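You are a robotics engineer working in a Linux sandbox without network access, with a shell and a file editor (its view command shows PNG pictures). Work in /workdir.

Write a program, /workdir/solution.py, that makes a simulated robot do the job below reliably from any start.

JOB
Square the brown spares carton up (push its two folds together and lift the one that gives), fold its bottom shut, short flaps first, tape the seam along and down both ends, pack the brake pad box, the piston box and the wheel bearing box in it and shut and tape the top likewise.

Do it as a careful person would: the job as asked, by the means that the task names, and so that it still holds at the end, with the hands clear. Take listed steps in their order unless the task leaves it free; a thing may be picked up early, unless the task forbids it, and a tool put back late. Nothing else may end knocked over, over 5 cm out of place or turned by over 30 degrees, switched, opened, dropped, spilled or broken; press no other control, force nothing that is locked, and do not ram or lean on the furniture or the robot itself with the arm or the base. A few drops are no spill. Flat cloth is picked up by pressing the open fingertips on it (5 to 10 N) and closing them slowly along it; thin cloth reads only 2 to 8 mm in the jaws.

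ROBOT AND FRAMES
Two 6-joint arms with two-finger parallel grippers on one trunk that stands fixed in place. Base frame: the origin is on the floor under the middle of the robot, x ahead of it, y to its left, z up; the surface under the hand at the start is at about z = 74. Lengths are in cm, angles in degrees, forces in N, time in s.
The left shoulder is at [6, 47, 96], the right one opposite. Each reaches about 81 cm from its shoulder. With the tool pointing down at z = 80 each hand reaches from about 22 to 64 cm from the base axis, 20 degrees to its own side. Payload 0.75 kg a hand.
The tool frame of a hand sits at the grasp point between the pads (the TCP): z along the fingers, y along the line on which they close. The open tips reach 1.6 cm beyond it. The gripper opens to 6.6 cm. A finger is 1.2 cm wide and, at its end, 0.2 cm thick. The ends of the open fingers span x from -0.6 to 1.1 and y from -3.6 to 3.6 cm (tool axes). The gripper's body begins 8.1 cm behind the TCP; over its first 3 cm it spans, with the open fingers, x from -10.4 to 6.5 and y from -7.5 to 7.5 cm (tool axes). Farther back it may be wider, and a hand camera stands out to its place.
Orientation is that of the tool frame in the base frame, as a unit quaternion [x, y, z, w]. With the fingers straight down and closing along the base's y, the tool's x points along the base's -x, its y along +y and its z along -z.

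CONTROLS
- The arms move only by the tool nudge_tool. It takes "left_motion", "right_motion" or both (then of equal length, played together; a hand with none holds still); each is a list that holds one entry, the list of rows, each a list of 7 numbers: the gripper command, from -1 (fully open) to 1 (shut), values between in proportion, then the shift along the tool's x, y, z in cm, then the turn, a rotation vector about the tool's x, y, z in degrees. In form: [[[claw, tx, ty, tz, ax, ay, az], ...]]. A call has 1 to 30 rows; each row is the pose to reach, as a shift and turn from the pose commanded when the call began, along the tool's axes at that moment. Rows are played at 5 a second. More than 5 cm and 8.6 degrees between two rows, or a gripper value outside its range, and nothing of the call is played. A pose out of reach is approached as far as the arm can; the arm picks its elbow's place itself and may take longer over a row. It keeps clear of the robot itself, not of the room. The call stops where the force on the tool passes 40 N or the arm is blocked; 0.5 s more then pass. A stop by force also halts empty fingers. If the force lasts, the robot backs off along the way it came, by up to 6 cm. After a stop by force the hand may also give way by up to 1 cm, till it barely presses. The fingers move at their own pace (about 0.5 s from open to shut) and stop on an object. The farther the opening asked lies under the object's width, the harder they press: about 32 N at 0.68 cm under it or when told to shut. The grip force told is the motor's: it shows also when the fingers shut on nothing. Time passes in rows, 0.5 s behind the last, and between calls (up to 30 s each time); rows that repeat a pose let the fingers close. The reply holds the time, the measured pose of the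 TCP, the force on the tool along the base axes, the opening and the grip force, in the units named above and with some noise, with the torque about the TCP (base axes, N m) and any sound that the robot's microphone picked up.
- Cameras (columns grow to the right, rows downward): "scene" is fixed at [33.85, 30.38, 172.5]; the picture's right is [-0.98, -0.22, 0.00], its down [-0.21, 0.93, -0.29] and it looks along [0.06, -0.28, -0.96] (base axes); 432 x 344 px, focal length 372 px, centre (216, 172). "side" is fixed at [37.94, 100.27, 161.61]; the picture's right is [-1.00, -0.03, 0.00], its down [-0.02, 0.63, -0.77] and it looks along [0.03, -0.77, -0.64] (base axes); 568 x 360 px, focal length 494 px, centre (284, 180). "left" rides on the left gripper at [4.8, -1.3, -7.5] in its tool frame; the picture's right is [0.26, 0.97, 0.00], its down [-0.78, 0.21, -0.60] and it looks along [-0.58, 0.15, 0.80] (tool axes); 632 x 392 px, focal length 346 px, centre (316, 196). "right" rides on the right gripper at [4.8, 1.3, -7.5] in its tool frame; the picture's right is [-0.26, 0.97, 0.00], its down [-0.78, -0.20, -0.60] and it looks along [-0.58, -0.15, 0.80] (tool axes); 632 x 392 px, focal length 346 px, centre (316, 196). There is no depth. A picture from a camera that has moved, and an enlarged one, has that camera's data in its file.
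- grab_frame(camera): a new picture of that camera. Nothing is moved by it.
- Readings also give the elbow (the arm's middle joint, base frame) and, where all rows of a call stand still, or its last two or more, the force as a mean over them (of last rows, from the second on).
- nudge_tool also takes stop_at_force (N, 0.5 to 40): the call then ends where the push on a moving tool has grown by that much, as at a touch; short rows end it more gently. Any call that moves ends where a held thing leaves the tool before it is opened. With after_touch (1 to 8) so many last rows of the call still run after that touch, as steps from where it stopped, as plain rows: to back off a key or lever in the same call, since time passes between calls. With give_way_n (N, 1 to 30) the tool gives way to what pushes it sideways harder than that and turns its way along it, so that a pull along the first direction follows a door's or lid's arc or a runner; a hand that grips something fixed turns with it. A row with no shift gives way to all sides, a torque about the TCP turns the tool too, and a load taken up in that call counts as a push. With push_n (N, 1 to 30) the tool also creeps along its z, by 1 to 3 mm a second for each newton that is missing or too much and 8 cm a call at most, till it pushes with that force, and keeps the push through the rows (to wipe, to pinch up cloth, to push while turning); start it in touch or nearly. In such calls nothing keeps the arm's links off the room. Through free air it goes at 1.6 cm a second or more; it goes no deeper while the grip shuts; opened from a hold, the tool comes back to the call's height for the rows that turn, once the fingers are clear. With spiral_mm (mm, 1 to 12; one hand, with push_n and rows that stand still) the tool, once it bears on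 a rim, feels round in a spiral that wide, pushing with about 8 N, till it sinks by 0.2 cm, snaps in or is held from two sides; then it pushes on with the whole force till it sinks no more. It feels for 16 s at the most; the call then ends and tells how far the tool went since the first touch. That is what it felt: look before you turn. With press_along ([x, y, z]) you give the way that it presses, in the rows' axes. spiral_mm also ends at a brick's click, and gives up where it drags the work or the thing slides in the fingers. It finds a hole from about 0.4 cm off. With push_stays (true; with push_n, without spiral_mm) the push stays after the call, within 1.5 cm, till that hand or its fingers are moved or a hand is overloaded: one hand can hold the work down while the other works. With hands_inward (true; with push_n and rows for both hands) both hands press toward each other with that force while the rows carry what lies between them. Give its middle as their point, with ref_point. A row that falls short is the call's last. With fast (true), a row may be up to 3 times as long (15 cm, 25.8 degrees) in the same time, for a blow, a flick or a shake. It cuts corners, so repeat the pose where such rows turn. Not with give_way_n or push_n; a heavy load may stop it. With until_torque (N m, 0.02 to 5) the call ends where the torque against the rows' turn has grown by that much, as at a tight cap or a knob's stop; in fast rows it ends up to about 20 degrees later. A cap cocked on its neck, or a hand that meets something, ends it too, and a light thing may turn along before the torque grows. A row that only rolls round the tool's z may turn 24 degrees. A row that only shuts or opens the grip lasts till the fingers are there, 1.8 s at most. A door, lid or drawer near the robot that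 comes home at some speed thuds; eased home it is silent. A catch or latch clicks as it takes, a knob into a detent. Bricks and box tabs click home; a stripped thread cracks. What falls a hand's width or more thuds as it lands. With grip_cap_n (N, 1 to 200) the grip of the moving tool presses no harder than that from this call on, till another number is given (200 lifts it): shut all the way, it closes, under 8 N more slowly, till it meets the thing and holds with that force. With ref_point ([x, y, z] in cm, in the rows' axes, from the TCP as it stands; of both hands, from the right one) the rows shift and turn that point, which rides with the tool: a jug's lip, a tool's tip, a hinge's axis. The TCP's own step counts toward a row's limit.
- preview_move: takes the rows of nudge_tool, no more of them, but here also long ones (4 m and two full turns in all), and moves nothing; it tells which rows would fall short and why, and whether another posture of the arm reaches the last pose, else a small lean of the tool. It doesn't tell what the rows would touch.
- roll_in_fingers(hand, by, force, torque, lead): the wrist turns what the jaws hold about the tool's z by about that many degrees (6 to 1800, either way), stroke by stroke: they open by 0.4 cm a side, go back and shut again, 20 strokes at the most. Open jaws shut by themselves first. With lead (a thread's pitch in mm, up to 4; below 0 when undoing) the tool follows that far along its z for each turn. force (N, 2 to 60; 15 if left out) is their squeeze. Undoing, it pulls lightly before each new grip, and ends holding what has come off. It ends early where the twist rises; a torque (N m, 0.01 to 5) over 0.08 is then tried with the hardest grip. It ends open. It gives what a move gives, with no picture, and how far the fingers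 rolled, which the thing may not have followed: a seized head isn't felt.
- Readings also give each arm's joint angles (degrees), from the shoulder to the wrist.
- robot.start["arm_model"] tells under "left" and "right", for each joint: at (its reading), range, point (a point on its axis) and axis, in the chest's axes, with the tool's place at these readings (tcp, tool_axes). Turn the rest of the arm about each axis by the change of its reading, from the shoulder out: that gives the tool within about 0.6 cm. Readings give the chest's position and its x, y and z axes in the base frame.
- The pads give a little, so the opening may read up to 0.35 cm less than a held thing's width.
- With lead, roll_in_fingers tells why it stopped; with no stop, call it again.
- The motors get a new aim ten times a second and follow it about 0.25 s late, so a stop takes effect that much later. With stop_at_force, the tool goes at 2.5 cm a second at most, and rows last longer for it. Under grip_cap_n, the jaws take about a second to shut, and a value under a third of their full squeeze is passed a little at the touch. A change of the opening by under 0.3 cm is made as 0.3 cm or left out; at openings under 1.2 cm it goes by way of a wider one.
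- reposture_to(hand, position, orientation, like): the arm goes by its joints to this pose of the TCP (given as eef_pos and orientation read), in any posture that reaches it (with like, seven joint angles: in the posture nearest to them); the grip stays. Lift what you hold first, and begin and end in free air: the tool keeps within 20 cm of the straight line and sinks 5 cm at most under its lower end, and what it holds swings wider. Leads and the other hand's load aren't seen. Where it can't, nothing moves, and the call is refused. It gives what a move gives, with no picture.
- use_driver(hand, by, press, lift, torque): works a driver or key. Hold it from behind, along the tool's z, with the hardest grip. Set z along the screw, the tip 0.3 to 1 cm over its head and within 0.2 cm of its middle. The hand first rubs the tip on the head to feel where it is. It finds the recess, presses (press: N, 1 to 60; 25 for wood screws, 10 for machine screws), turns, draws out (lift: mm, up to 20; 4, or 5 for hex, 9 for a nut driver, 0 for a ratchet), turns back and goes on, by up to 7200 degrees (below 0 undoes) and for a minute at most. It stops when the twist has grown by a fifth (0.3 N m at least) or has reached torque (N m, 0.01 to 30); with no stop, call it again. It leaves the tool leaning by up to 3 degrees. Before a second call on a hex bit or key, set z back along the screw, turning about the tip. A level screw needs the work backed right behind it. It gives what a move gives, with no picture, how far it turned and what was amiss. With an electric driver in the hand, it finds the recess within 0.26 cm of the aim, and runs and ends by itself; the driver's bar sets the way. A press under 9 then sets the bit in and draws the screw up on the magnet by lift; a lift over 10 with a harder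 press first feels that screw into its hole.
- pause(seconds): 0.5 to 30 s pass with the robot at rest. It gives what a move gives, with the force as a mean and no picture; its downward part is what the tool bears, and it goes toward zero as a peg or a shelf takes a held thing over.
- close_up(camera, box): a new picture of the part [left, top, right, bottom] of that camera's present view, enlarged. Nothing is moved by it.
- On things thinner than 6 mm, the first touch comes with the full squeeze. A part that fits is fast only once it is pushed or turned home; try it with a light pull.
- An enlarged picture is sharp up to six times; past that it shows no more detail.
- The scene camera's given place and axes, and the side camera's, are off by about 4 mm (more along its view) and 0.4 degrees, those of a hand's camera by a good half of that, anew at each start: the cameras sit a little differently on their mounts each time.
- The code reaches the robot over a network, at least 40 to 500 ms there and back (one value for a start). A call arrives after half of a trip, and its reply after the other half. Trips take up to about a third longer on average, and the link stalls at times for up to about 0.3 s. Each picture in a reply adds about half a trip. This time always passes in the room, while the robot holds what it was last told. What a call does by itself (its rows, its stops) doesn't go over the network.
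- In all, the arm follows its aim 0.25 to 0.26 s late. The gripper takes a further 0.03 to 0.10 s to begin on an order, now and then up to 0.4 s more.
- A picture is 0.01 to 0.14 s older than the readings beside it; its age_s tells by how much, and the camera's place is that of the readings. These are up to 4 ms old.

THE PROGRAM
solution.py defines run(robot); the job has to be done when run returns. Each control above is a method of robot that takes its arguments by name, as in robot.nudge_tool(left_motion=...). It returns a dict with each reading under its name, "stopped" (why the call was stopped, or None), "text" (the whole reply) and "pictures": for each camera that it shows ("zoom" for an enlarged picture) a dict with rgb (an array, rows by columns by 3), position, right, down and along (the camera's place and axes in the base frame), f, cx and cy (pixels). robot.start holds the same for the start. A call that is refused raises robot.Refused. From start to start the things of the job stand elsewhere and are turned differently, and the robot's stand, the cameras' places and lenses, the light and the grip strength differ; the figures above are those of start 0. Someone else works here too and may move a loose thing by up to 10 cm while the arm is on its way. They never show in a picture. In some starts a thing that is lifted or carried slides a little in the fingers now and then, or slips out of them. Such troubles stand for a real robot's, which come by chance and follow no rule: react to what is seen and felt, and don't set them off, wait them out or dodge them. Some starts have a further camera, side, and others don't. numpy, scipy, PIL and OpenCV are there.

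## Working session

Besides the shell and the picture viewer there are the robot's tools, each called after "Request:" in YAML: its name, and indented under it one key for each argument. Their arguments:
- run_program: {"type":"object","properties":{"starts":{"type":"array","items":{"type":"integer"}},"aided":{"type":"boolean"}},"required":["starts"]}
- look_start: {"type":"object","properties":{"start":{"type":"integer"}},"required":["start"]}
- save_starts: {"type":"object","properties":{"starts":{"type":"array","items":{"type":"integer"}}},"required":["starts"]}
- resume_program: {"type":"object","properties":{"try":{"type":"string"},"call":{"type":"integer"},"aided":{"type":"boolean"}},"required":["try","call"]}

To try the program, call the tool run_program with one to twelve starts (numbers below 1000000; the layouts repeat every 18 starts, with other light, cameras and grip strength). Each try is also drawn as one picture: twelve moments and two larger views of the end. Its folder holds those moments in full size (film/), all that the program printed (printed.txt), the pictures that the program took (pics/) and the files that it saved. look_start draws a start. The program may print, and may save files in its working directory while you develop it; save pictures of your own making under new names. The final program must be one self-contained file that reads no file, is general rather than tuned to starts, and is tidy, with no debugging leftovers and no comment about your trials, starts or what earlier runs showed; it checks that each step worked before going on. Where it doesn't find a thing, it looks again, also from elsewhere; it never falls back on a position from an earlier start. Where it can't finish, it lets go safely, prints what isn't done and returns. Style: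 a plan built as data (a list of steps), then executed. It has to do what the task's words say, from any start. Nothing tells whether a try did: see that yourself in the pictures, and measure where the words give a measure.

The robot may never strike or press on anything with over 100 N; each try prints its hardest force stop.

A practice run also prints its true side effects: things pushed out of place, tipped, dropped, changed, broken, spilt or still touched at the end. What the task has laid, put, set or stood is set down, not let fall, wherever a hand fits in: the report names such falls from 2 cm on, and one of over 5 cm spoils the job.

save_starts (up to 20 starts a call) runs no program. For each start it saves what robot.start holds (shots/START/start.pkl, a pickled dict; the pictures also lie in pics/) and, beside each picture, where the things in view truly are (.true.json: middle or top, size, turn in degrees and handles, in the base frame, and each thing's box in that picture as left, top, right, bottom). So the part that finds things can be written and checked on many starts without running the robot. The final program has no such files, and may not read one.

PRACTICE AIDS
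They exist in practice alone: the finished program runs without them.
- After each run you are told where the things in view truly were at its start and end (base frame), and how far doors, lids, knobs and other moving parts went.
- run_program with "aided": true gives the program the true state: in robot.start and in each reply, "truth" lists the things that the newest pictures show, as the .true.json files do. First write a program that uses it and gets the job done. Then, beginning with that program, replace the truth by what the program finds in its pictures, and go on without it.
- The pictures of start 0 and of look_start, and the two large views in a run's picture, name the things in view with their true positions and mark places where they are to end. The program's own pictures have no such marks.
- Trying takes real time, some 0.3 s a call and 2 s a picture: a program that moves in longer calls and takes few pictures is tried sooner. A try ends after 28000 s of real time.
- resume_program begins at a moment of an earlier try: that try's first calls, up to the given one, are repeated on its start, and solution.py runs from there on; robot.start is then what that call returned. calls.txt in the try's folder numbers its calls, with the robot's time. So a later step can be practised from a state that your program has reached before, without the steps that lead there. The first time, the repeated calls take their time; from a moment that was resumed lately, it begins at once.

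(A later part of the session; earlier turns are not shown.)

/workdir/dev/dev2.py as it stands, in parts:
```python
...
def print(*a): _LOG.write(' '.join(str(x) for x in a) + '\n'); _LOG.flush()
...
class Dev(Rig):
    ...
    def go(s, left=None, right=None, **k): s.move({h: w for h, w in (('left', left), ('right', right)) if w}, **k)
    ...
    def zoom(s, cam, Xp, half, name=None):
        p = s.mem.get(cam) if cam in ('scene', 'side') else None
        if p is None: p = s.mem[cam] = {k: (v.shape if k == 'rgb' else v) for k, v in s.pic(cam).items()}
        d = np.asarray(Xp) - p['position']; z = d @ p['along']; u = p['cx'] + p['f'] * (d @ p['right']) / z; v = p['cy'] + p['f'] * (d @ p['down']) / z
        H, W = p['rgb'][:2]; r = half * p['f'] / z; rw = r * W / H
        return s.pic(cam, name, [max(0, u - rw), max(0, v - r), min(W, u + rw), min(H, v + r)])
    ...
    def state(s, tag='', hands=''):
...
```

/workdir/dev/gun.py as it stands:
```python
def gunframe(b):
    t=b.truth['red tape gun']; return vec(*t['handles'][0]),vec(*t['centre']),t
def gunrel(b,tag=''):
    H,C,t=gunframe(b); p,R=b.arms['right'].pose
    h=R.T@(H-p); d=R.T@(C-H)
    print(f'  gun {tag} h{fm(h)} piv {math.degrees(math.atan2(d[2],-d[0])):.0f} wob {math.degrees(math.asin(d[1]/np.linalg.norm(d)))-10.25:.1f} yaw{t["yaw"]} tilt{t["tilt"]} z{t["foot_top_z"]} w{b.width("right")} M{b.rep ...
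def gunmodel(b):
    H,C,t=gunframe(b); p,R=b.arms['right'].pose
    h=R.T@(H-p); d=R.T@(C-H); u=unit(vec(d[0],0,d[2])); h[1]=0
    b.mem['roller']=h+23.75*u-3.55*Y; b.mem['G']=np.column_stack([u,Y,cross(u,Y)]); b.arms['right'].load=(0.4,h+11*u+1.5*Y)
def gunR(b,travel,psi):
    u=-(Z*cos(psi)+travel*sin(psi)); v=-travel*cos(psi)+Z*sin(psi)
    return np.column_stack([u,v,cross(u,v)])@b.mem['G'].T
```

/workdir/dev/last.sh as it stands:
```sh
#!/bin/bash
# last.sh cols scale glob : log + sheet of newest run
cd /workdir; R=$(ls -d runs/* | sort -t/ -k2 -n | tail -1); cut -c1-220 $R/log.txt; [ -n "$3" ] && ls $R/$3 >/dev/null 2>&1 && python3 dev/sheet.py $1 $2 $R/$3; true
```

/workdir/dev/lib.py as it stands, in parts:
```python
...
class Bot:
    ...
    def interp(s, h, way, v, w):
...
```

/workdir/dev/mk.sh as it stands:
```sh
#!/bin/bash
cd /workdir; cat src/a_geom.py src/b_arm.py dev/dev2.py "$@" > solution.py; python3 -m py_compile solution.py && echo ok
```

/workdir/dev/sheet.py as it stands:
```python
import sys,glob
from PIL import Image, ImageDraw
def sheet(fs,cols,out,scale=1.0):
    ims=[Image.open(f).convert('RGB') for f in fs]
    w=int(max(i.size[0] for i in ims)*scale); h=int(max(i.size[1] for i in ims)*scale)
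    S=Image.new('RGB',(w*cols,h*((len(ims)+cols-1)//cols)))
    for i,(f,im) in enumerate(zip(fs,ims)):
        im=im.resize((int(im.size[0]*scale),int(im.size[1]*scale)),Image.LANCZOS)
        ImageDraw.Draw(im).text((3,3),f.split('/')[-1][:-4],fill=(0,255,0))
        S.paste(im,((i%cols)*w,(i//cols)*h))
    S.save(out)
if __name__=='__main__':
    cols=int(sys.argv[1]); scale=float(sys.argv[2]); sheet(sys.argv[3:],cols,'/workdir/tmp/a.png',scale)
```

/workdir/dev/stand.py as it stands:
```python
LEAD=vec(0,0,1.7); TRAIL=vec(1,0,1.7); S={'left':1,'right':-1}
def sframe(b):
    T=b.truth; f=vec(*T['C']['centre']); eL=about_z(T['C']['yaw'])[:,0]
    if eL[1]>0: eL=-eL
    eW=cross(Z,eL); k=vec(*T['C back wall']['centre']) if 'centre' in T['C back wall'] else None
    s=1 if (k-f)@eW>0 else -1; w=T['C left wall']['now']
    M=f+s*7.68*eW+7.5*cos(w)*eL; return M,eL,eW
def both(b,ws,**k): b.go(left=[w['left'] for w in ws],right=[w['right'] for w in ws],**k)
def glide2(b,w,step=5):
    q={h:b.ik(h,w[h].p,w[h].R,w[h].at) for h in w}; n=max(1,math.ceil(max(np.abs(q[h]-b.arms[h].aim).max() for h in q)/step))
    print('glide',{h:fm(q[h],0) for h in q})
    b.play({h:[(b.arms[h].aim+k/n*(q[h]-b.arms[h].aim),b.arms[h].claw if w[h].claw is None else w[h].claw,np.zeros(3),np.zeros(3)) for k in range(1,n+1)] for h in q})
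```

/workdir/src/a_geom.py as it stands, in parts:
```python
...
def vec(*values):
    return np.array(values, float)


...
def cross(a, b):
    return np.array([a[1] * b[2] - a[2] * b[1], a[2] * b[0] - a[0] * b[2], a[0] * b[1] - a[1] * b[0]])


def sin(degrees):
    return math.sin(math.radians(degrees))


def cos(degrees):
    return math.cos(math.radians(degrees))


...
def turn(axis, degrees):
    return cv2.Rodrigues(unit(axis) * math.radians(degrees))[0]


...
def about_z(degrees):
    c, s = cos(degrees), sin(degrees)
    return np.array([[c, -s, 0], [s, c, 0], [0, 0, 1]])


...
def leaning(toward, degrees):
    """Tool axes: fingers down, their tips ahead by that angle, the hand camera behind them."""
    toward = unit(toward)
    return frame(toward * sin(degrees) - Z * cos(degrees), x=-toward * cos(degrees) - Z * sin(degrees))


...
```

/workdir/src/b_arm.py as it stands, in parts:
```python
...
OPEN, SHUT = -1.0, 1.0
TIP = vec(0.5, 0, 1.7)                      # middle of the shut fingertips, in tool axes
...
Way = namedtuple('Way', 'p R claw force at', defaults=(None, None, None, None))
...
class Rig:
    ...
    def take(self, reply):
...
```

Request:
resume_program:
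  try: "049_start0"
  call: 66
  aided: true

```text
start 0: the program ran to its end; ended at 146 s after 15 calls; force stops 1, the hardest at 40 N; side effects: spares gun was pushed out of place; spares carton back bottom is still touched; spares carton front bottom is still touched; picture: runs/052_start0/film.png
truly, at the start (base frame, cm): brown spares carton middle [44.7, -6.8, 74.2], turned -95.0 degrees; brake pad box middle [35.7, 30.8, 75.5], turned -66.0 degrees; brown spares carton inside top [40.2, -6.5, 81.8], turned -95.0 degrees; piston box middle [56.8, 17.9, 76.6], turned -100.0 degrees; wheel bearing box middle [49.8, 30.1, 75.4], turned -20.0 degrees; brown spares carton left bottom flap middle [36.5, -3.1, 74.8], turned to 0.0 degrees (shut 90.0, open 0.0); brown spares carton front bottom flap middle [35.8, -6.1, 74.2], turned to 0.0 degrees (shut 90.0, open 0.0); brown spares carton left wall middle [44.9, -3.8, 74.8], turned to 2.0 degrees (shut 90.0, open 0.0); brown spares carton back bottom flap middle [34.5, -21.0, 75.1], turned to 0.0 degrees (shut 90.0, open 0.0); brown spares carton back wall middle [43.3, -21.8, 75.1], turned to 178.0 degrees (shut 90.0, open 0.0); brown spares carton left top flap middle [53.4, -4.6, 74.8], turned to 0.0 degrees (shut 90.0, open 0.0); brown spares carton front top flap middle [53.5, -7.6, 74.2], turned to 0.0 degrees (shut 90.0, open 0.0); brown spares carton back top flap middle [52.2, -22.6, 75.1], turned to 0.0 degrees (shut 90.0, open 0.0); leaflet middle [71.5, -12.5, 87.3], turned -109.0 degrees
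truly, at the end (base frame, cm): brown spares carton middle [34.6, -5.4, 86.6], turned -112.0 degrees; brake pad box middle [35.7, 30.8, 75.5], turned -66.0 degrees; brown spares carton inside top [41.7, -8.3, 91.1], turned -112.0 degrees; piston box middle [56.8, 17.9, 76.6], turned -100.0 degrees; wheel bearing box middle [49.8, 30.1, 75.4], turned -20.0 degrees; brown spares carton front bottom flap middle [35.0, -5.5, 95.5], turned to 6.5 degrees (shut 90.0, open 0.0); brown spares carton back bottom flap middle [48.4, -11.0, 95.5], turned to 6.3 degrees (shut 90.0, open 0.0); brown spares carton left bottom flap middle [44.4, -1.6, 92.8], turned to 66.5 degrees (shut 90.0, open 0.0); brown spares carton right bottom flap middle [39.0, -14.9, 92.8], turned to 67.0 degrees (shut 90.0, open 0.0); brown spares carton back wall middle [48.8, -11.2, 86.6], turned to 90.0 degrees (shut 90.0, open 0.0); brown spares carton left wall middle [45.8, 1.6, 86.6], turned to 90.0 degrees (shut 90.0, open 0.0); brown spares carton right wall middle [37.6, -18.1, 86.6], turned to 90.0 degrees (shut 90.0, open 0.0); brown spares carton front top flap middle [34.5, -5.3, 77.8], turned to -1.9 degrees (shut 90.0, open 0.0); brown spares carton back top flap middle [48.5, -11.0, 77.8], turned to 5.1 degrees (shut 90.0, open 0.0); brown spares carton left top flap middle [45.8, 1.6, 78.1], turned to 0.0 degrees (shut 90.0, open 0.0); brown spares carton right top flap middle [37.6, -18.1, 78.1], turned to -0.0 degrees (shut 90.0, open 0.0)
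truly, parts that move: brown spares carton left bottom flap turns from 90 (shut) to 0 (open) degrees: 0 at the start, 0 to 127.7 on the way, 66.5 at the end; brown spares carton front bottom flap turns from 90 (shut) to 0 (open) degrees: 0 at the start, -1.9 to 6.9 on the way, 6.5 at the end; brown spares carton left wall turns from 90 (shut) to 0 (open) degrees: 2 at the start, 2 to 90 on the way, 90 at the end; brown spares carton back bottom flap turns from 90 (shut) to 0 (open) degrees: 0 at the start, 0 to 6.9 on the way, 6.3 at the end; brown spares carton back wall turns from 90 (shut) to 0 (open) degrees: 178 at the start, 90 to 178 on the way, 90 at the end; brown spares carton left top flap turns from 90 (shut) to 0 (open) degrees: 0 at the start, 0 to 0 on the way, 0 at the end; brown spares carton front top flap turns from 90 (shut) to 0 (open) degrees: 0 at the start, -2 to 2.7 on the way, -1.9 at the end; brown spares carton back top flap turns from 90 (shut) to 0 (open) degrees: 0 at the start, -0.6 to 5.2 on the way, 5.1 at the end
```

```bash
cd /workdir && rm -f tmp/a.png; dev/last.sh 3 0.9 'a?.png'
```

```text
resumed 111.9 111.9
[39.77 -6.01 86.6 ] [-0.02 -1.    0.  ] [ 1.   -0.02  0.  ]
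glide {'left': '(43 6 107 14 25 40)', 'right': '(29 -6 123 32 27 14)'}
[129.5] a C(31.9 -5.6 86.6) y-91 t90 W(87.9) b(67 67 -2 0) t(0 0 2 0) |l(41.8 -0.8 103.8) e(-0.1 0.1 0.1) F(0 0 -1) |r(41.8 -11.3 103.6) e(0.1 -0.0 -0.1) F(0 0 -2)
glide {'left': '(61 10 90 18 41 -43)', 'right': '(28 36 50 39 82 -59)'}
[140.0] a0 C(31.9 -5.6 86.6) y-92 t90 W(88.0) b(66 67 1 1) t(0 0 2 0) |l(31.2 -2.3 97.2) e(-0.2 0.0 0.0) F(-4 5 -1) |r(48.4 -9.8 97.3) e(0.3 -0.2 0.2) F(9 5 1)
[142.7] a1 C(33.5 -4.9 86.6) y-110 t90 W(89.9) b(67 67 7 7) t(0 0 0 0) |l(34.6 -2.9 96.8) e(-1.1 -0.4 1.0) F(-14 16 11) |r(47.3 -12.5 97.4) e(3.5 -3.0 1.5) F(18 -4 12)
   >> 145.4 ['stopped in row 6 (left hand)=the force on the tool passed its limit at 40 N (the readings are from after the stop); the commanded pose is now the measured one']
TROUBLE a move ended early: stopped in row 6 (left hand): the force on the tool passed its limit at 40 N (the readings are from after the stop); the commanded pose is now the measured one , line 488, 
```

View /workdir/tmp/a.png

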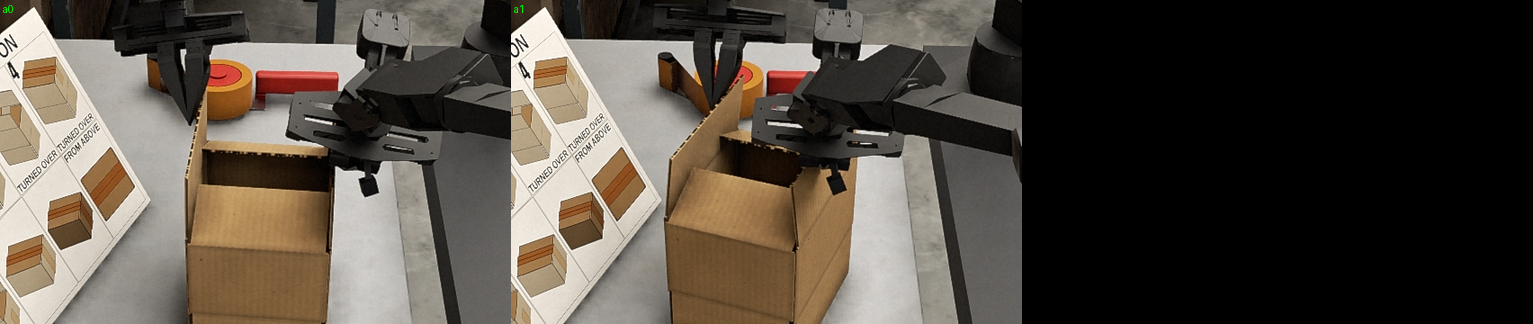

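```bash
cd /workdir
sed -n 66,80p runs/052_start0/calls.txt
cat > dev/e32.py <<'EOF'
FROM='052_start0'
def main(b):
    b.zoom('scene',(40,-6,88),25); M,eL,eW=sframe(b); print(M,eL,eW)
    def look(tag,n=None): b.zoom('side',M+9*Z,18,n); b.state(tag)
    def ways(th,f=0,off=0,r=5.5):
        o={}
        for h,s in S.items():
            i=s*eL; n=-i*cos(th)+Z*sin(th); a=i*sin(th)+Z*cos(th)
            R=turn(cross(-Z,i),np.interp(th,[0,90,135,160],[35,25,12,0]))@leaning(eW,27)
            o[h]=Way(M-10.67*i+4.7*Z+2.5*eW+r*a+(0.4+off)*n,R,SHUT,force=-f*n,at=TIP)
        return o
    def fold(m,wait=0,f=1):
        both(b,[ways(70,0,1)]+[ways(t,f) for t in np.linspace(80,m,6)],speed=1.5); look('max')
        if wait: b.take(b.robot.pause(seconds=wait)); look('held')
        both(b,[ways(t,1) for t in np.linspace(m,90,4)]+[ways(90,0,6)],speed=2); look('rest')
    fold(130); fold(130,20); b.take(b.robot.pause(seconds=10)); look('later'); fold(140)
    b.go(right=[Way(M+14*eL+18*Z,None,at=TIP)])
    b.go(left=[ways(70,0,1)['left']]+[ways(t,1)['left'] for t in np.linspace(80,160,8)],speed=1.5); look('max','a0')
    b.go(left=[ways(t,1)['left'] for t in np.linspace(150,90,6)]+[ways(90,0,6)['left']],speed=1.5); look('rest','a1')
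EOF
dev/mk.sh dev/gun.py dev/stand.py dev/e32.py
```

```text
66 111.9 s nudge_tool
67 112.3 s close_up
68 114.4 s nudge_tool
69 120.4 s nudge_tool
70 122.1 s nudge_tool
71 126.6 s nudge_tool
72 129.5 s nudge_tool
73 129.9 s close_up
74 131.5 s nudge_tool
75 137.1 s nudge_tool
76 138.5 s nudge_tool
77 140.0 s nudge_tool
78 140.4 s close_up
79 142.7 s nudge_tool
80 143.2 s close_up
ok
```

Request:
resume_program:
  try: "052_start0"
  call: 72
  aided: true

```text
start 0: the program ran to its end; ended at 193 s after 22 calls; force stops 0; side effects: spares gun was pushed out of place; picture: runs/053_start0/film.png
truly, at the start (base frame, cm): brown spares carton middle [44.7, -6.8, 74.2], turned -95.0 degrees; brake pad box middle [35.7, 30.8, 75.5], turned -66.0 degrees; brown spares carton inside top [40.2, -6.5, 81.8], turned -95.0 degrees; piston box middle [56.8, 17.9, 76.6], turned -100.0 degrees; wheel bearing box middle [49.8, 30.1, 75.4], turned -20.0 degrees; brown spares carton left bottom flap middle [36.5, -3.1, 74.8], turned to 0.0 degrees (shut 90.0, open 0.0); brown spares carton front bottom flap middle [35.8, -6.1, 74.2], turned to 0.0 degrees (shut 90.0, open 0.0); brown spares carton left wall middle [44.9, -3.8, 74.8], turned to 2.0 degrees (shut 90.0, open 0.0); brown spares carton back bottom flap middle [34.5, -21.0, 75.1], turned to 0.0 degrees (shut 90.0, open 0.0); brown spares carton back wall middle [43.3, -21.8, 75.1], turned to 178.0 degrees (shut 90.0, open 0.0); brown spares carton left top flap middle [53.4, -4.6, 74.8], turned to 0.0 degrees (shut 90.0, open 0.0); brown spares carton front top flap middle [53.5, -7.6, 74.2], turned to 0.0 degrees (shut 90.0, open 0.0); brown spares carton back top flap middle [52.2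, -22.6, 75.1], turned to 0.0 degrees (shut 90.0, open 0.0); leaflet middle [71.5, -12.5, 87.3], turned -109.0 degrees
truly, at the end (base frame, cm): brown spares carton middle [32.4, -1.8, 86.6], turned -83.0 degrees; brake pad box middle [35.7, 30.8, 75.5], turned -66.0 degrees; brown spares carton inside top [40.0, -0.8, 91.1], turned -83.0 degrees; piston box middle [56.8, 17.9, 76.6], turned -100.0 degrees; wheel bearing box middle [49.8, 30.1, 75.4], turned -20.0 degrees; brown spares carton back bottom flap middle [47.7, -0.5, 95.5], turned to 0.0 degrees (shut 90.0, open 0.0); brown spares carton left bottom flap middle [39.0, 5.7, 92.1], turned to 78.9 degrees (shut 90.0, open 0.0); brown spares carton front bottom flap middle [32.3, -1.8, 95.5], turned to -1.5 degrees (shut 90.0, open 0.0); brown spares carton right bottom flap middle [41.1, -8.0, 92.2], turned to 77.2 degrees (shut 90.0, open 0.0); brown spares carton back wall middle [47.7, -0.5, 86.6], turned to 92.6 degrees (shut 90.0, open 0.0); brown spares carton left wall middle [38.7, 9.5, 86.6], turned to 87.4 degrees (shut 90.0, open 0.0); brown spares carton right wall middle [41.4, -11.7, 86.6], turned to 87.4 degrees (shut 90.0, open 0.0); brown spares carton back top flap middle [47.7, -0.5, 77.8], turned to 0.3 degrees (shut 90.0, open 0.0); brown spares carton left top flap middle [38.7, 9.5, 78.2], turned to 0.0 degrees (shut 90.0, open 0.0); brown spares carton right top flap middle [41.4, -11.7, 78.2], turned to -0.0 degrees (shut 90.0, open 0.0); leaflet middle [71.5, -12.5, 87.3], turned -109.0 degrees
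truly, parts that move: brown spares carton left bottom flap turns from 90 (shut) to 0 (open) degrees: 0 at the start, 0 to 136.3 on the way, 78.9 at the end; brown spares carton front bottom flap turns from 90 (shut) to 0 (open) degrees: 0 at the start, -1.9 to 0 on the way, -1.5 at the end; brown spares carton left wall turns from 90 (shut) to 0 (open) degrees: 2 at the start, 2 to 88.1 on the way, 87.4 at the end; brown spares carton back bottom flap turns from 90 (shut) to 0 (open) degrees: 0 at the start, 0 to 0 on the way, 0 at the end; brown spares carton back wall turns from 90 (shut) to 0 (open) degrees: 178 at the start, 91.9 to 178 on the way, 92.6 at the end; brown spares carton left top flap turns from 90 (shut) to 0 (open) degrees: 0 at the start, 0 to 0 on the way, 0 at the end; brown spares carton front top flap turns from 90 (shut) to 0 (open) degrees: 0 at the start, 0 to 2.7 on the way, 1.4 at the end; brown spares carton back top flap turns from 90 (shut) to 0 (open) degrees: 0 at the start, -0.6 to 0.3 on the way, 0.3 at the end
```

```bash
cd /workdir && rm -f tmp/a.png; dev/last.sh 3 0.9 'a?.png'
```

```text
resumed 129.5 129.5
[39.57 -6.01 86.6 ] [-0.02 -1.    0.  ] [ 1.   -0.02  0.  ]
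[133.8] max C(31.9 -5.6 86.6) y-91 t90 W(87.8) b(125 124 -2 0) t(0 0 2 0)
[136.8] rest C(31.9 -5.6 86.6) y-91 t90 W(87.6) b(70 69 -2 0) t(0 0 2 0)
[140.3] max C(31.9 -5.5 86.6) y-91 t90 W(87.4) b(126 125 -2 0) t(0 0 2 0)
[161.8] held C(31.9 -5.5 86.6) y-91 t90 W(87.4) b(126 124 -2 0) t(0 0 2 0)
[164.8] rest C(31.9 -5.5 86.6) y-91 t90 W(87.4) b(75 73 -2 0) t(0 0 2 0)
[176.3] later C(31.9 -5.5 86.6) y-91 t90 W(87.4) b(75 73 -2 0) t(0 0 2 0)
[179.8] max C(31.8 -5.5 86.6) y-91 t90 W(87.4) b(136 135 -2 0) t(0 0 2 0)
[182.9] rest C(31.8 -5.5 86.6) y-91 t90 W(87.4) b(79 77 -2 0) t(0 0 2 0)
[188.4] max C(32.6 -1.8 86.6) y-83 t90 W(87.5) b(121 77 -2 0) t(0 0 1 0)
[192.2] rest C(32.4 -1.8 86.6) y-83 t90 W(87.4) b(79 77 -2 0) t(0 0 1 0)
```

```bash
cd /workdir
cat >> dev/stand.py <<'EOF'
def qways(M,eL,eW,th,f=0,off=0,al=0,gap=6.6,r=3.5,d=4.3,lam=55):
    o={}
    for h,s in S.items():
        i=s*eL; w=s*eW; n=-i*cos(th)+Z*sin(th); a=i*sin(th)+Z*cos(th)
        R0=leaning(i,lam); sg=np.sign(R0[:,1]@w); R=R0@about_z(sg*al)
        o[h]=Way(M-10.67*i+4.7*Z+(7.68-d)*w+r*a+(0.3+off)*n,R,1-gap/3.3,force=-f*n,at=vec(0.6,-sg*(gap/2+0.1),1.7))
    return o
EOF
cat > dev/e33.py <<'EOF'
FROM='049_start0'
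def main(b):
    b.zoom('scene',(40,-6,88),25); M,eL,eW=sframe(b); print(M,eL,eW)
    def look(tag): b.zoom('scene',M+7*Z,16,tag); b.state(tag,'lr')
    Q=lambda *a,**k: qways(M,eL,eW,*a,**k)
    both(b,[Q(0,0,3)]); both(b,[Q(0)],speed=1)
    both(b,[Q(t,1) for t in (15,30,45,60,75,90,98)],speed=0.8); look('a0')
    both(b,[Q(98,1,al=a) for a in (10,20,30,40,50)],spin=5); look('a1')
    both(b,[Q(98,1,al=a,gap=g) for a,g in zip(np.linspace(53,65,5),np.linspace(6.2,4.6,5))]); look('a2')
    both(b,[Q(98,1,al=a,gap=g) for a,g in zip(np.linspace(68,75,4),np.linspace(4.2,3,4))]); look('a3')
    w=Q(98,0,al=75,gap=3)
    both(b,[{h:x._replace(p=x.p-k*x.R[:,2]) for h,x in w.items()} for k in (9,)],speed=1); look('a4')
EOF
dev/mk.sh dev/gun.py dev/stand.py dev/e33.py
```

```text
ok
```

Request:
resume_program:
  try: "049_start0"
  call: 66
  aided: true

```text
start 0: the program ran to its end; ended at 135 s after 13 calls; force stops 0; side effects: spares gun was pushed out of place; picture: runs/054_start0/film.png
truly, at the start (base frame, cm): brown spares carton middle [44.7, -6.8, 74.2], turned -95.0 degrees; brake pad box middle [35.7, 30.8, 75.5], turned -66.0 degrees; brown spares carton inside top [40.2, -6.5, 81.8], turned -95.0 degrees; piston box middle [56.8, 17.9, 76.6], turned -100.0 degrees; wheel bearing box middle [49.8, 30.1, 75.4], turned -20.0 degrees; brown spares carton left bottom flap middle [36.5, -3.1, 74.8], turned to 0.0 degrees (shut 90.0, open 0.0); brown spares carton front bottom flap middle [35.8, -6.1, 74.2], turned to 0.0 degrees (shut 90.0, open 0.0); brown spares carton left wall middle [44.9, -3.8, 74.8], turned to 2.0 degrees (shut 90.0, open 0.0); brown spares carton back bottom flap middle [34.5, -21.0, 75.1], turned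 to 0.0 degrees (shut 90.0, open 0.0); brown spares carton back wall middle [43.3, -21.8, 75.1], turned to 178.0 degrees (shut 90.0, open 0.0); brown spares carton left top flap middle [53.4, -4.6, 74.8], turned to 0.0 degrees (shut 90.0, open 0.0); brown spares carton front top flap middle [53.5, -7.6, 74.2], turned to 0.0 degrees (shut 90.0, open 0.0); brown spares carton back top flap middle [52.2, -22.6, 75.1], turned to 0.0 degrees (shut 90.0, open 0.0); leaflet middle [71.5, -12.5, 87.3], turned -109.0 degrees
truly, at the end (base frame, cm): brown spares carton middle [30.7, -6.6, 86.6], turned -49.0 degrees; brake pad box middle [35.7, 30.8, 75.5], turned -66.0 degrees; brown spares carton inside top [36.4, -1.6, 91.1], turned -49.0 degrees; piston box middle [56.8, 17.9, 76.6], turned -100.0 degrees; wheel bearing box middle [49.8, 30.1, 75.4], turned -20.0 degrees; brown spares carton back bottom flap middle [45.3, -2.2, 95.5], turned to 0.0 degrees (shut 90.0, open 0.0); brown spares carton right bottom flap middle [44.9, -12.4, 95.1], turned to 1.5 degrees (shut 90.0, open 0.0); brown spares carton left bottom flap middle [31.1, 3.6, 95.1], turned to 1.5 degrees (shut 90.0, open 0.0); brown spares carton front bottom flap middle [30.7, -6.6, 95.5], turned to 0.5 degrees (shut 90.0, open 0.0); brown spares carton back wall middle [45.3, -2.2, 86.6], turned to 114.9 degrees (shut 90.0, open 0.0); brown spares carton right wall middle [44.9, -12.5, 86.6], turned to 65.1 degrees (shut 90.0, open 0.0); brown spares carton left wall middle [31.1, 3.7, 86.6], turned to 65.1 degrees (shut 90.0, open 0.0); brown spares carton back top flap middle [45.3, -2.2, 77.8], turned to 0.1 degrees (shut 90.0, open 0.0); brown spares carton right top flap middle [44.9, -12.5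, 78.2], turned to -0.0 degrees (shut 90.0, open 0.0); brown spares carton left top flap middle [31.1, 3.7, 78.2], turned to 0.0 degrees (shut 90.0, open 0.0); brown spares carton front top flap middle [30.7, -6.6, 77.8], turned to 0.0 degrees (shut 90.0, open 0.0)
truly, parts that move: brown spares carton left bottom flap turns from 90 (shut) to 0 (open) degrees: 0 at the start, 0 to 1.6 on the way, 1.5 at the end; brown spares carton front bottom flap turns from 90 (shut) to 0 (open) degrees: 0 at the start, 0 to 0.5 on the way, 0.5 at the end; brown spares carton left wall turns from 90 (shut) to 0 (open) degrees: 2 at the start, 2 to 87.9 on the way, 65.1 at the end; brown spares carton back bottom flap turns from 90 (shut) to 0 (open) degrees: 0 at the start, 0 to 0 on the way, 0 at the end; brown spares carton back wall turns from 90 (shut) to 0 (open) degrees: 178 at the start, 92.1 to 178 on the way, 114.9 at the end; brown spares carton left top flap turns from 90 (shut) to 0 (open) degrees: 0 at the start, 0 to 0 on the way, 0 at the end; brown spares carton front top flap turns from 90 (shut) to 0 (open) degrees: 0 at the start, 0 to 0.9 on the way, 0 at the end; brown spares carton back top flap turns from 90 (shut) to 0 (open) degrees: 0 at the start, 0 to 0.1 on the way, 0.1 at the end
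```

```bash
cd /workdir && rm -f tmp/a.png; dev/last.sh 3 1.2 'a?.png'
```

```text
resumed 111.9 111.9
[39.77 -6.01 86.6 ] [-0.02 -1.    0.  ] [ 1.   -0.02  0.  ]
[121.6] a0 C(33.7 -2.7 86.6) y-77 t90 W(46.2) b(2 2 0 0) t(0 0 0 0) |l(43.6 1.4 90.8) e(0.3 0.4 -0.3) F(1 1 2) |r(36.2 -13.1 91.1) e(-0.0 0.0 -0.0) F(0 -1 3)
[126.1] a1 C(33.7 -2.9 86.6) y-75 t90 W(45.5) b(2 2 0 0) t(0 0 0 0) |l(43.5 1.5 90.8) e(0.2 0.4 -0.3) F(5 -3 -1) |r(36.2 -13.3 90.8) e(-0.0 -0.2 -0.3) F(-4 -2 0)
[128.7] a2 C(33.2 -3.0 86.6) y-72 t90 W(45.8) b(2 2 0 0) t(0 0 0 0) |l(43.6 1.4 90.8) e(0.3 0.3 -0.3) F(6 -2 -1) |r(36.1 -13.2 90.9) e(-0.2 -0.1 -0.2) F(-4 -2 2)
[131.0] a3 C(30.8 -5.2 86.6) y-49 t90 W(52.0) b(2 2 0 0) t(0 0 0 0) |l(43.5 1.3 90.8) e(0.2 0.2 -0.3) F(5 -3 -2) |r(36.1 -13.1 91.0) e(-0.1 0.0 -0.1) F(-4 -1 1)
[134.5] a4 C(30.7 -6.6 86.6) y-49 t90 W(65.1) b(2 2 0 0) t(0 0 0 0) |l(43.5 8.5 96.2) e(0.1 -0.0 -0.0) F(5 -3 -1) |r(36.1 -20.5 96.3) e(-0.0 -0.0 -0.0) F(5 1 -2)
```

View /workdir/tmp/a.png

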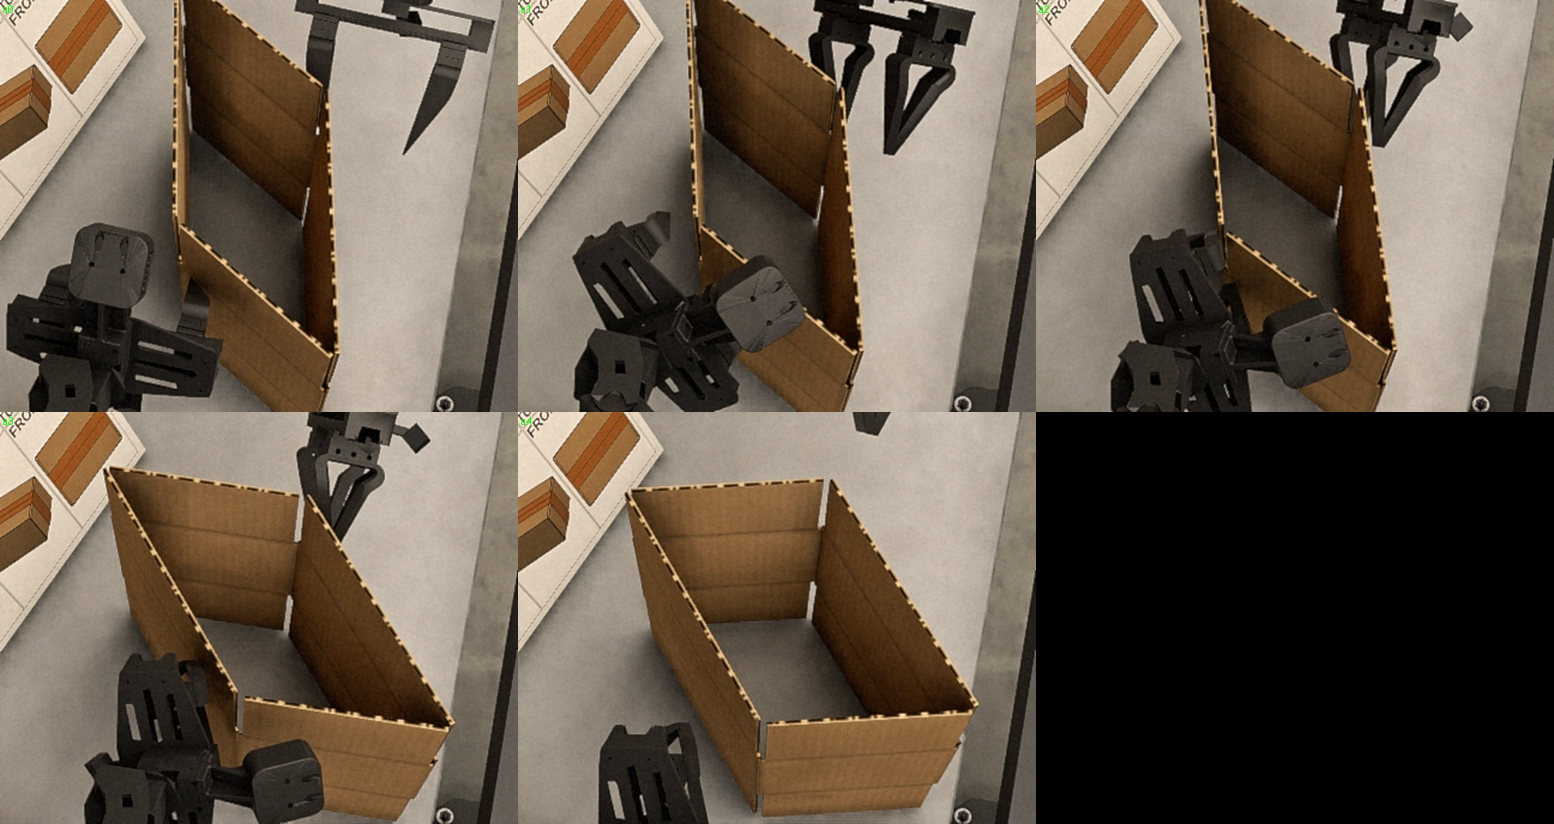

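```bash
cd /workdir
python3 - <<'EOF'
s=open('/workdir/dev/stand.py').read()
s=s.replace("d=4.3,lam=55):","d=4.3,lam=55,side=1):").replace("i=s*eL; w=s*eW; n","i=s*eL; w=side*eW; n")
open('/workdir/dev/stand.py','w').write(s)
EOF
cat > dev/e33.py <<'EOF'
FROM='049_start0'
def main(b):
    b.zoom('scene',(40,-6,88),25); M,eL,eW=sframe(b); print(M,eL,eW)
    def look(tag): b.zoom('scene',M+7*Z,16,tag); b.state(tag,'lr')
    Q=lambda *a,**k: qways(M,eL,eW,*a,**k)
    both(b,[Q(0,0,3,r=5.5)]); both(b,[Q(0,r=5.5)],speed=1)
    both(b,[Q(t,15/r,r=r) for t,r in ((8,5.5),(20,5.5),(35,5.5),(50,5.2),(65,4.5),(80,3.7),(92,3),(100,2.5))],speed=0.8); look('a0')
    H=lambda **k: Q(100,6,r=2.5,**k)
    both(b,[H(al=a) for a in (10,20,30,40,50)],spin=5); look('a1')
    both(b,[H(al=a,gap=g) for a,g in zip(np.linspace(53,65,5),np.linspace(6.2,4.6,5))]); look('a2')
    both(b,[H(al=a,gap=g) for a,g in zip(np.linspace(68,75,4),np.linspace(4.2,3,4))]); look('a3')
    w=Q(100,0,al=75,gap=3,r=2.5)
    both(b,[{h:x._replace(p=x.p-k*x.R[:,2]) for h,x in w.items()} for k in (9,)],speed=1); look('a4')
EOF
dev/mk.sh dev/gun.py dev/stand.py dev/e33.py
```

```text
ok
```

Request:
resume_program:
  try: "049_start0"
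  call: 66
  aided: true

```text
start 0: the program ran to its end; ended at 135 s after 12 calls; force stops 0; side effects: spares gun was pushed out of place; spares carton left bottom is still touched; spares carton back bottom is still touched; picture: runs/055_start0/film.png
truly, at the start (base frame, cm): brown spares carton middle [44.7, -6.8, 74.2], turned -95.0 degrees; brake pad box middle [35.7, 30.8, 75.5], turned -66.0 degrees; brown spares carton inside top [40.2, -6.5, 81.8], turned -95.0 degrees; piston box middle [56.8, 17.9, 76.6], turned -100.0 degrees; wheel bearing box middle [49.8, 30.1, 75.4], turned -20.0 degrees; brown spares carton left bottom flap middle [36.5, -3.1, 74.8], turned to 0.0 degrees (shut 90.0, open 0.0); brown spares carton front bottom flap middle [35.8, -6.1, 74.2], turned to 0.0 degrees (shut 90.0, open 0.0); brown spares carton left wall middle [44.9, -3.8, 74.8], turned to 2.0 degrees (shut 90.0, open 0.0); brown spares carton back bottom flap middle [34.5, -21.0, 75.1], turned to 0.0 degrees (shut 90.0, open 0.0); brown spares carton back wall middle [43.3, -21.8, 75.1], turned to 178.0 degrees (shut 90.0, open 0.0); brown spares carton left top flap middle [53.4, -4.6, 74.8], turned to 0.0 degrees (shut 90.0, open 0.0); brown spares carton front top flap middle [53.5, -7.6, 74.2], turned to 0.0 degrees (shut 90.0, open 0.0); brown spares carton back top flap middle [52.2, -22.6, 75.1], turned to 0.0 degrees (shut 90.0, open 0.0); leaflet middle [71.5, -12.5, 87.3], turned -109.0 degrees
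truly, at the end (base frame, cm): brown spares carton middle [28.3, -2.8, 86.6], turned -94.0 degrees; brake pad box middle [35.7, 30.8, 75.5], turned -66.0 degrees; brown spares carton inside top [35.7, -3.3, 91.5], turned -94.0 degrees; piston box middle [56.8, 17.9, 76.6], turned -100.0 degrees; wheel bearing box middle [49.8, 30.1, 75.4], turned -20.0 degrees; brown spares carton left bottom flap middle [36.3, 3.9, 91.6], turned to 91.9 degrees (shut 90.0, open 0.0); brown spares carton back bottom flap middle [41.9, -3.1, 96.0], turned to 19.2 degrees (shut 90.0, open 0.0); brown spares carton left wall middle [36.7, 7.7, 87.0], turned to 92.4 degrees (shut 90.0, open 0.0); brown spares carton right bottom flap middle [35.0, -9.9, 92.7], turned to 74.6 degrees (shut 90.0, open 0.0); brown spares carton back wall middle [43.6, -3.2, 87.5], turned to 87.6 degrees (shut 90.0, open 0.0); brown spares carton right wall middle [35.2, -13.6, 87.0], turned to 92.4 degrees (shut 90.0, open 0.0); brown spares carton left top flap middle [37.1, 7.6, 78.6], turned to 0.0 degrees (shut 90.0, open 0.0); brown spares carton front bottom flap middle [27.8, -2.7, 95.5], turned to 0.0 degrees (shut 90.0, open 0.0); brown spares carton right top flap middle [35.6, -13.7, 78.6], turned to -0.0 degrees (shut 90.0, open 0.0); brown spares carton back top flap middle [44.2, -3.2, 78.6], turned to -1.3 degrees (shut 90.0, open 0.0); brown spares carton front top flap middle [28.8, -2.8, 77.8], turned to 0.3 degrees (shut 90.0, open 0.0)
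truly, parts that move: brown spares carton left bottom flap turns from 90 (shut) to 0 (open) degrees: 0 at the start, 0 to 106.8 on the way, 91.9 at the end; brown spares carton front bottom flap turns from 90 (shut) to 0 (open) degrees: 0 at the start, 0 to 0 on the way, 0 at the end; brown spares carton left wall turns from 90 (shut) to 0 (open) degrees: 2 at the start, 2 to 92.4 on the way, 92.4 at the end; brown spares carton back bottom flap turns from 90 (shut) to 0 (open) degrees: 0 at the start, 0 to 26 on the way, 19.2 at the end; brown spares carton back wall turns from 90 (shut) to 0 (open) degrees: 178 at the start, 87.6 to 178 on the way, 87.6 at the end; brown spares carton left top flap turns from 90 (shut) to 0 (open) degrees: 0 at the start, 0 to 0 on the way, 0 at the end; brown spares carton front top flap turns from 90 (shut) to 0 (open) degrees: 0 at the start, 0 to 8.2 on the way, 0.3 at the end; brown spares carton back top flap turns from 90 (shut) to 0 (open) degrees: 0 at the start, -8.3 to 0.7 on the way, -1.3 at the end
```

```bash
cd /workdir && rm -f tmp/a.png; dev/last.sh 3 1.1 'a?.png'
```

```text
resumed 111.9 111.9
[39.77 -6.01 86.6 ] [-0.02 -1.    0.  ] [ 1.   -0.02  0.  ]
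[122.0] a0 C(31.9 -5.6 86.6) y-91 t90 W(87.7) b(107 104 0 0) t(0 0 2 -1) |l(43.0 1.8 90.8) e(-0.3 -0.3 -0.3) F(4 -5 6) |r(42.8 -14.1 90.9) e(-0.2 0.1 -0.2) F(-1 2 7)
[126.5] a1 C(32.1 -5.6 86.6) y-91 t90 W(87.7) b(102 102 0 15) t(0 0 0 1) |l(43.0 1.9 91.0) e(-0.3 -0.2 -0.1) F(3 -6 7) |r(42.8 -14.2 90.9) e(-0.2 0.0 -0.2) F(4 4 6)
[129.2] a2 C(29.8 -5.4 86.6) y-91 t90 W(87.6) b(101 100 0 20) t(0 0 8 -6) |l(43.2 1.9 91.0) e(-0.1 -0.1 -0.2) F(4 -4 7) |r(42.9 -14.1 90.8) e(-0.1 0.1 -0.3) F(6 4 6)
[131.6] a3 C(28.6 -5.3 86.6) y-91 t90 W(87.4) b(96 94 0 26) t(0 0 8 -8) |l(43.3 1.9 91.2) e(-0.0 -0.2 -0.0) F(7 -9 7) |r(43.0 -14.0 91.1) e(-0.0 0.3 -0.1) F(4 7 7)
   >> 134.4 ['stopped in row 5 (right hand)=the held thing left the tool; the commanded pose is now the measured one']
TROUBLE a move ended early: stopped in row 5 (right hand): the held thing left the tool; the commanded pose is now the measured one , line 480, 
```

View /workdir/tmp/a.png

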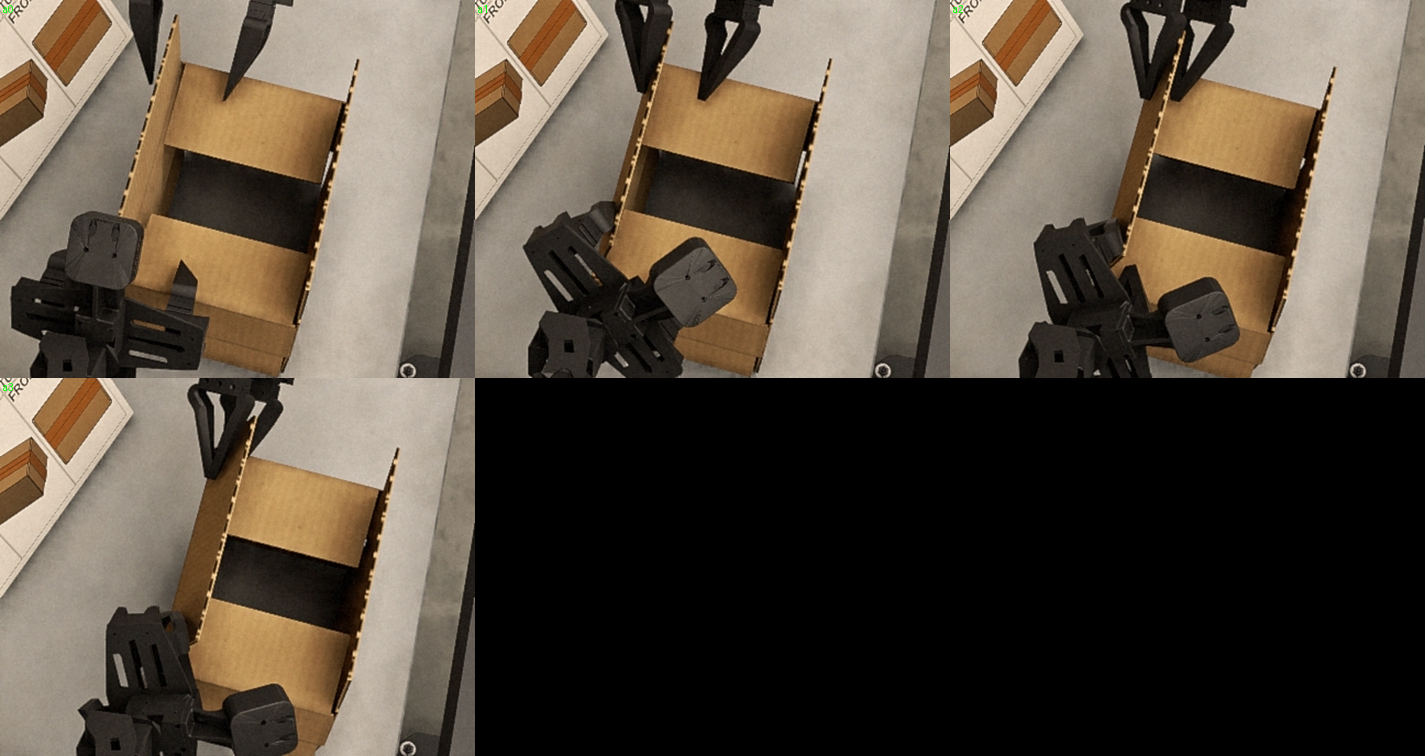

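```bash
cd /workdir
cat > dev/e33.py <<'EOF'
FROM='049_start0'
def main(b):
    b.zoom('scene',(40,-6,88),25); M,eL,eW=sframe(b); print(M,eL,eW)
    def look(tag): b.zoom('scene',M+7*Z,16,tag); b.state(tag,'lr')
    for side in (1,-1):
        Q=lambda *a,**k: qways(M,eL,eW,*a,d=5.2,side=side,**k)
        if side==1:
            both(b,[Q(0,0,3,r=5.5)]); both(b,[Q(0,r=5.5)],speed=1)
            both(b,[Q(t,15/r,r=r) for t,r in ((8,5.5),(20,5.5),(35,5.5),(50,5.2),(65,4.5),(80,3.7),(92,3),(100,2.5))],speed=0.8)
        else:
            both(b,[Q(90,0,3,r=-2)]); both(b,[Q(90,0,1.5,r=2.5),Q(100,6,r=2.5)],speed=0.8); look('b0')
        H=lambda **k: Q(100,6,r=2.5,**k); n='a' if side==1 else 'b'
        both(b,[H(al=a) for a in (10,20,30,40,50,60,70)],spin=5); look(n+'1')
        both(b,[H(al=a) for a in (80,90)],spin=5); look(n+'2')
        both(b,[H(al=a,gap=g) for a,g in zip(np.linspace(91,96,5),np.linspace(6.2,4.4,5))]); look(n+'3')
        w=Q(100,0,al=90,r=2.5)
        both(b,[H(al=94,gap=5.5),H(al=90),{h:x._replace(p=x.p-9*x.R[:,2]) for h,x in w.items()}],speed=1); look(n+'4')
        M,eL,eW=sframe(b)
EOF
dev/mk.sh dev/gun.py dev/stand.py dev/e33.py
```

```text
ok
```

Request:
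resume_program:
  try: "049_start0"
  call: 66
  aided: true

```text
start 0: the program ran to its end; ended at 127 s after 6 calls; force stops 0; side effects: spares gun was pushed out of place; spares carton left bottom is still touched; spares carton back bottom is still touched; spares carton right bottom is still touched; picture: runs/056_start0/film.png
truly, at the start (base frame, cm): brown spares carton middle [44.7, -6.8, 74.2], turned -95.0 degrees; brake pad box middle [35.7, 30.8, 75.5], turned -66.0 degrees; brown spares carton inside top [40.2, -6.5, 81.8], turned -95.0 degrees; piston box middle [56.8, 17.9, 76.6], turned -100.0 degrees; wheel bearing box middle [49.8, 30.1, 75.4], turned -20.0 degrees; brown spares carton left bottom flap middle [36.5, -3.1, 74.8], turned to 0.0 degrees (shut 90.0, open 0.0); brown spares carton front bottom flap middle [35.8, -6.1, 74.2], turned to 0.0 degrees (shut 90.0, open 0.0); brown spares carton left wall middle [44.9, -3.8, 74.8], turned to 2.0 degrees (shut 90.0, open 0.0); brown spares carton back bottom flap middle [34.5, -21.0, 75.1], turned to 0.0 degrees (shut 90.0, open 0.0); brown spares carton back wall middle [43.3, -21.8, 75.1], turned to 178.0 degrees (shut 90.0, open 0.0); brown spares carton left top flap middle [53.4, -4.6, 74.8], turned to 0.0 degrees (shut 90.0, open 0.0); brown spares carton front top flap middle [53.5, -7.6, 74.2], turned to 0.0 degrees (shut 90.0, open 0.0); brown spares carton back top flap middle [52.2, -22.6, 75.1], turned to 0.0 degrees (shut 90.0, open 0.0); leaflet middle [71.5, -12.5, 87.3], turned -109.0 degrees
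truly, at the end (base frame, cm): brown spares carton middle [32.1, -5.6, 86.6], turned -91.0 degrees; brake pad box middle [35.7, 30.8, 75.5], turned -66.0 degrees; brown spares carton inside top [39.7, -5.7, 91.1], turned -91.0 degrees; piston box middle [56.8, 17.9, 76.6], turned -100.0 degrees; wheel bearing box middle [49.8, 30.1, 75.4], turned -20.0 degrees; brown spares carton right bottom flap middle [39.8, -12.9, 90.6], turned to 100.4 degrees (shut 90.0, open 0.0); brown spares carton left bottom flap middle [39.7, 0.9, 90.6], turned to 100.8 degrees (shut 90.0, open 0.0); brown spares carton back bottom flap middle [45.0, -6.4, 94.7], turned to 39.6 degrees (shut 90.0, open 0.0); brown spares carton right wall middle [39.6, -16.7, 86.6], turned to 87.7 degrees (shut 90.0, open 0.0); brown spares carton left wall middle [39.9, 4.7, 86.6], turned to 87.7 degrees (shut 90.0, open 0.0); brown spares carton back wall middle [47.4, -6.4, 86.6], turned to 92.3 degrees (shut 90.0, open 0.0); brown spares carton front bottom flap middle [32.1, -5.6, 95.5], turned to 0.0 degrees (shut 90.0, open 0.0); brown spares carton right top flap middle [39.5, -16.7, 78.2], turned to -0.0 degrees (shut 90.0, open 0.0); brown spares carton left top flap middle [39.9, 4.7, 78.2], turned to 0.0 degrees (shut 90.0, open 0.0); brown spares carton back top flap middle [47.4, -6.4, 77.8], turned to 0.4 degrees (shut 90.0, open 0.0); brown spares carton front top flap middle [32.1, -5.6, 77.8], turned to 0.8 degrees (shut 90.0, open 0.0)
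truly, parts that move: brown spares carton left bottom flap turns from 90 (shut) to 0 (open) degrees: 0 at the start, 0 to 107.9 on the way, 100.8 at the end; brown spares carton front bottom flap turns from 90 (shut) to 0 (open) degrees: 0 at the start, 0 to 0 on the way, 0 at the end; brown spares carton left wall turns from 90 (shut) to 0 (open) degrees: 2 at the start, 2 to 87.9 on the way, 87.7 at the end; brown spares carton back bottom flap turns from 90 (shut) to 0 (open) degrees: 0 at the start, 0 to 39.6 on the way, 39.6 at the end; brown spares carton back wall turns from 90 (shut) to 0 (open) degrees: 178 at the start, 92.1 to 178 on the way, 92.3 at the end; brown spares carton left top flap turns from 90 (shut) to 0 (open) degrees: 0 at the start, 0 to 0 on the way, 0 at the end; brown spares carton front top flap turns from 90 (shut) to 0 (open) degrees: 0 at the start, 0 to 1.9 on the way, 0.8 at the end; brown spares carton back top flap turns from 90 (shut) to 0 (open) degrees: 0 at the start, -0.9 to 0.4 on the way, 0.4 at the end
```

```bash
cd /workdir && rm -f tmp/a.png; dev/last.sh 4 0.9 '[ab]?.png'
```

```text
resumed 111.9 111.9
[39.77 -6.01 86.6 ] [-0.02 -1.    0.  ] [ 1.   -0.02  0.  ]
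[126.5] a1 C(32.1 -5.6 86.6) y-91 t90 W(87.7) b(101 100 0 40) t(0 0 1 0) |l(42.3 2.1 91.0) e(-0.1 0.0 -0.1) F(3 -4 7) |r(42.1 -14.3 90.9) e(-0.0 -0.1 -0.2) F(4 3 7)
TROUBLE the left arm cannot reach [42.  2. 91.] , line 481, 
```

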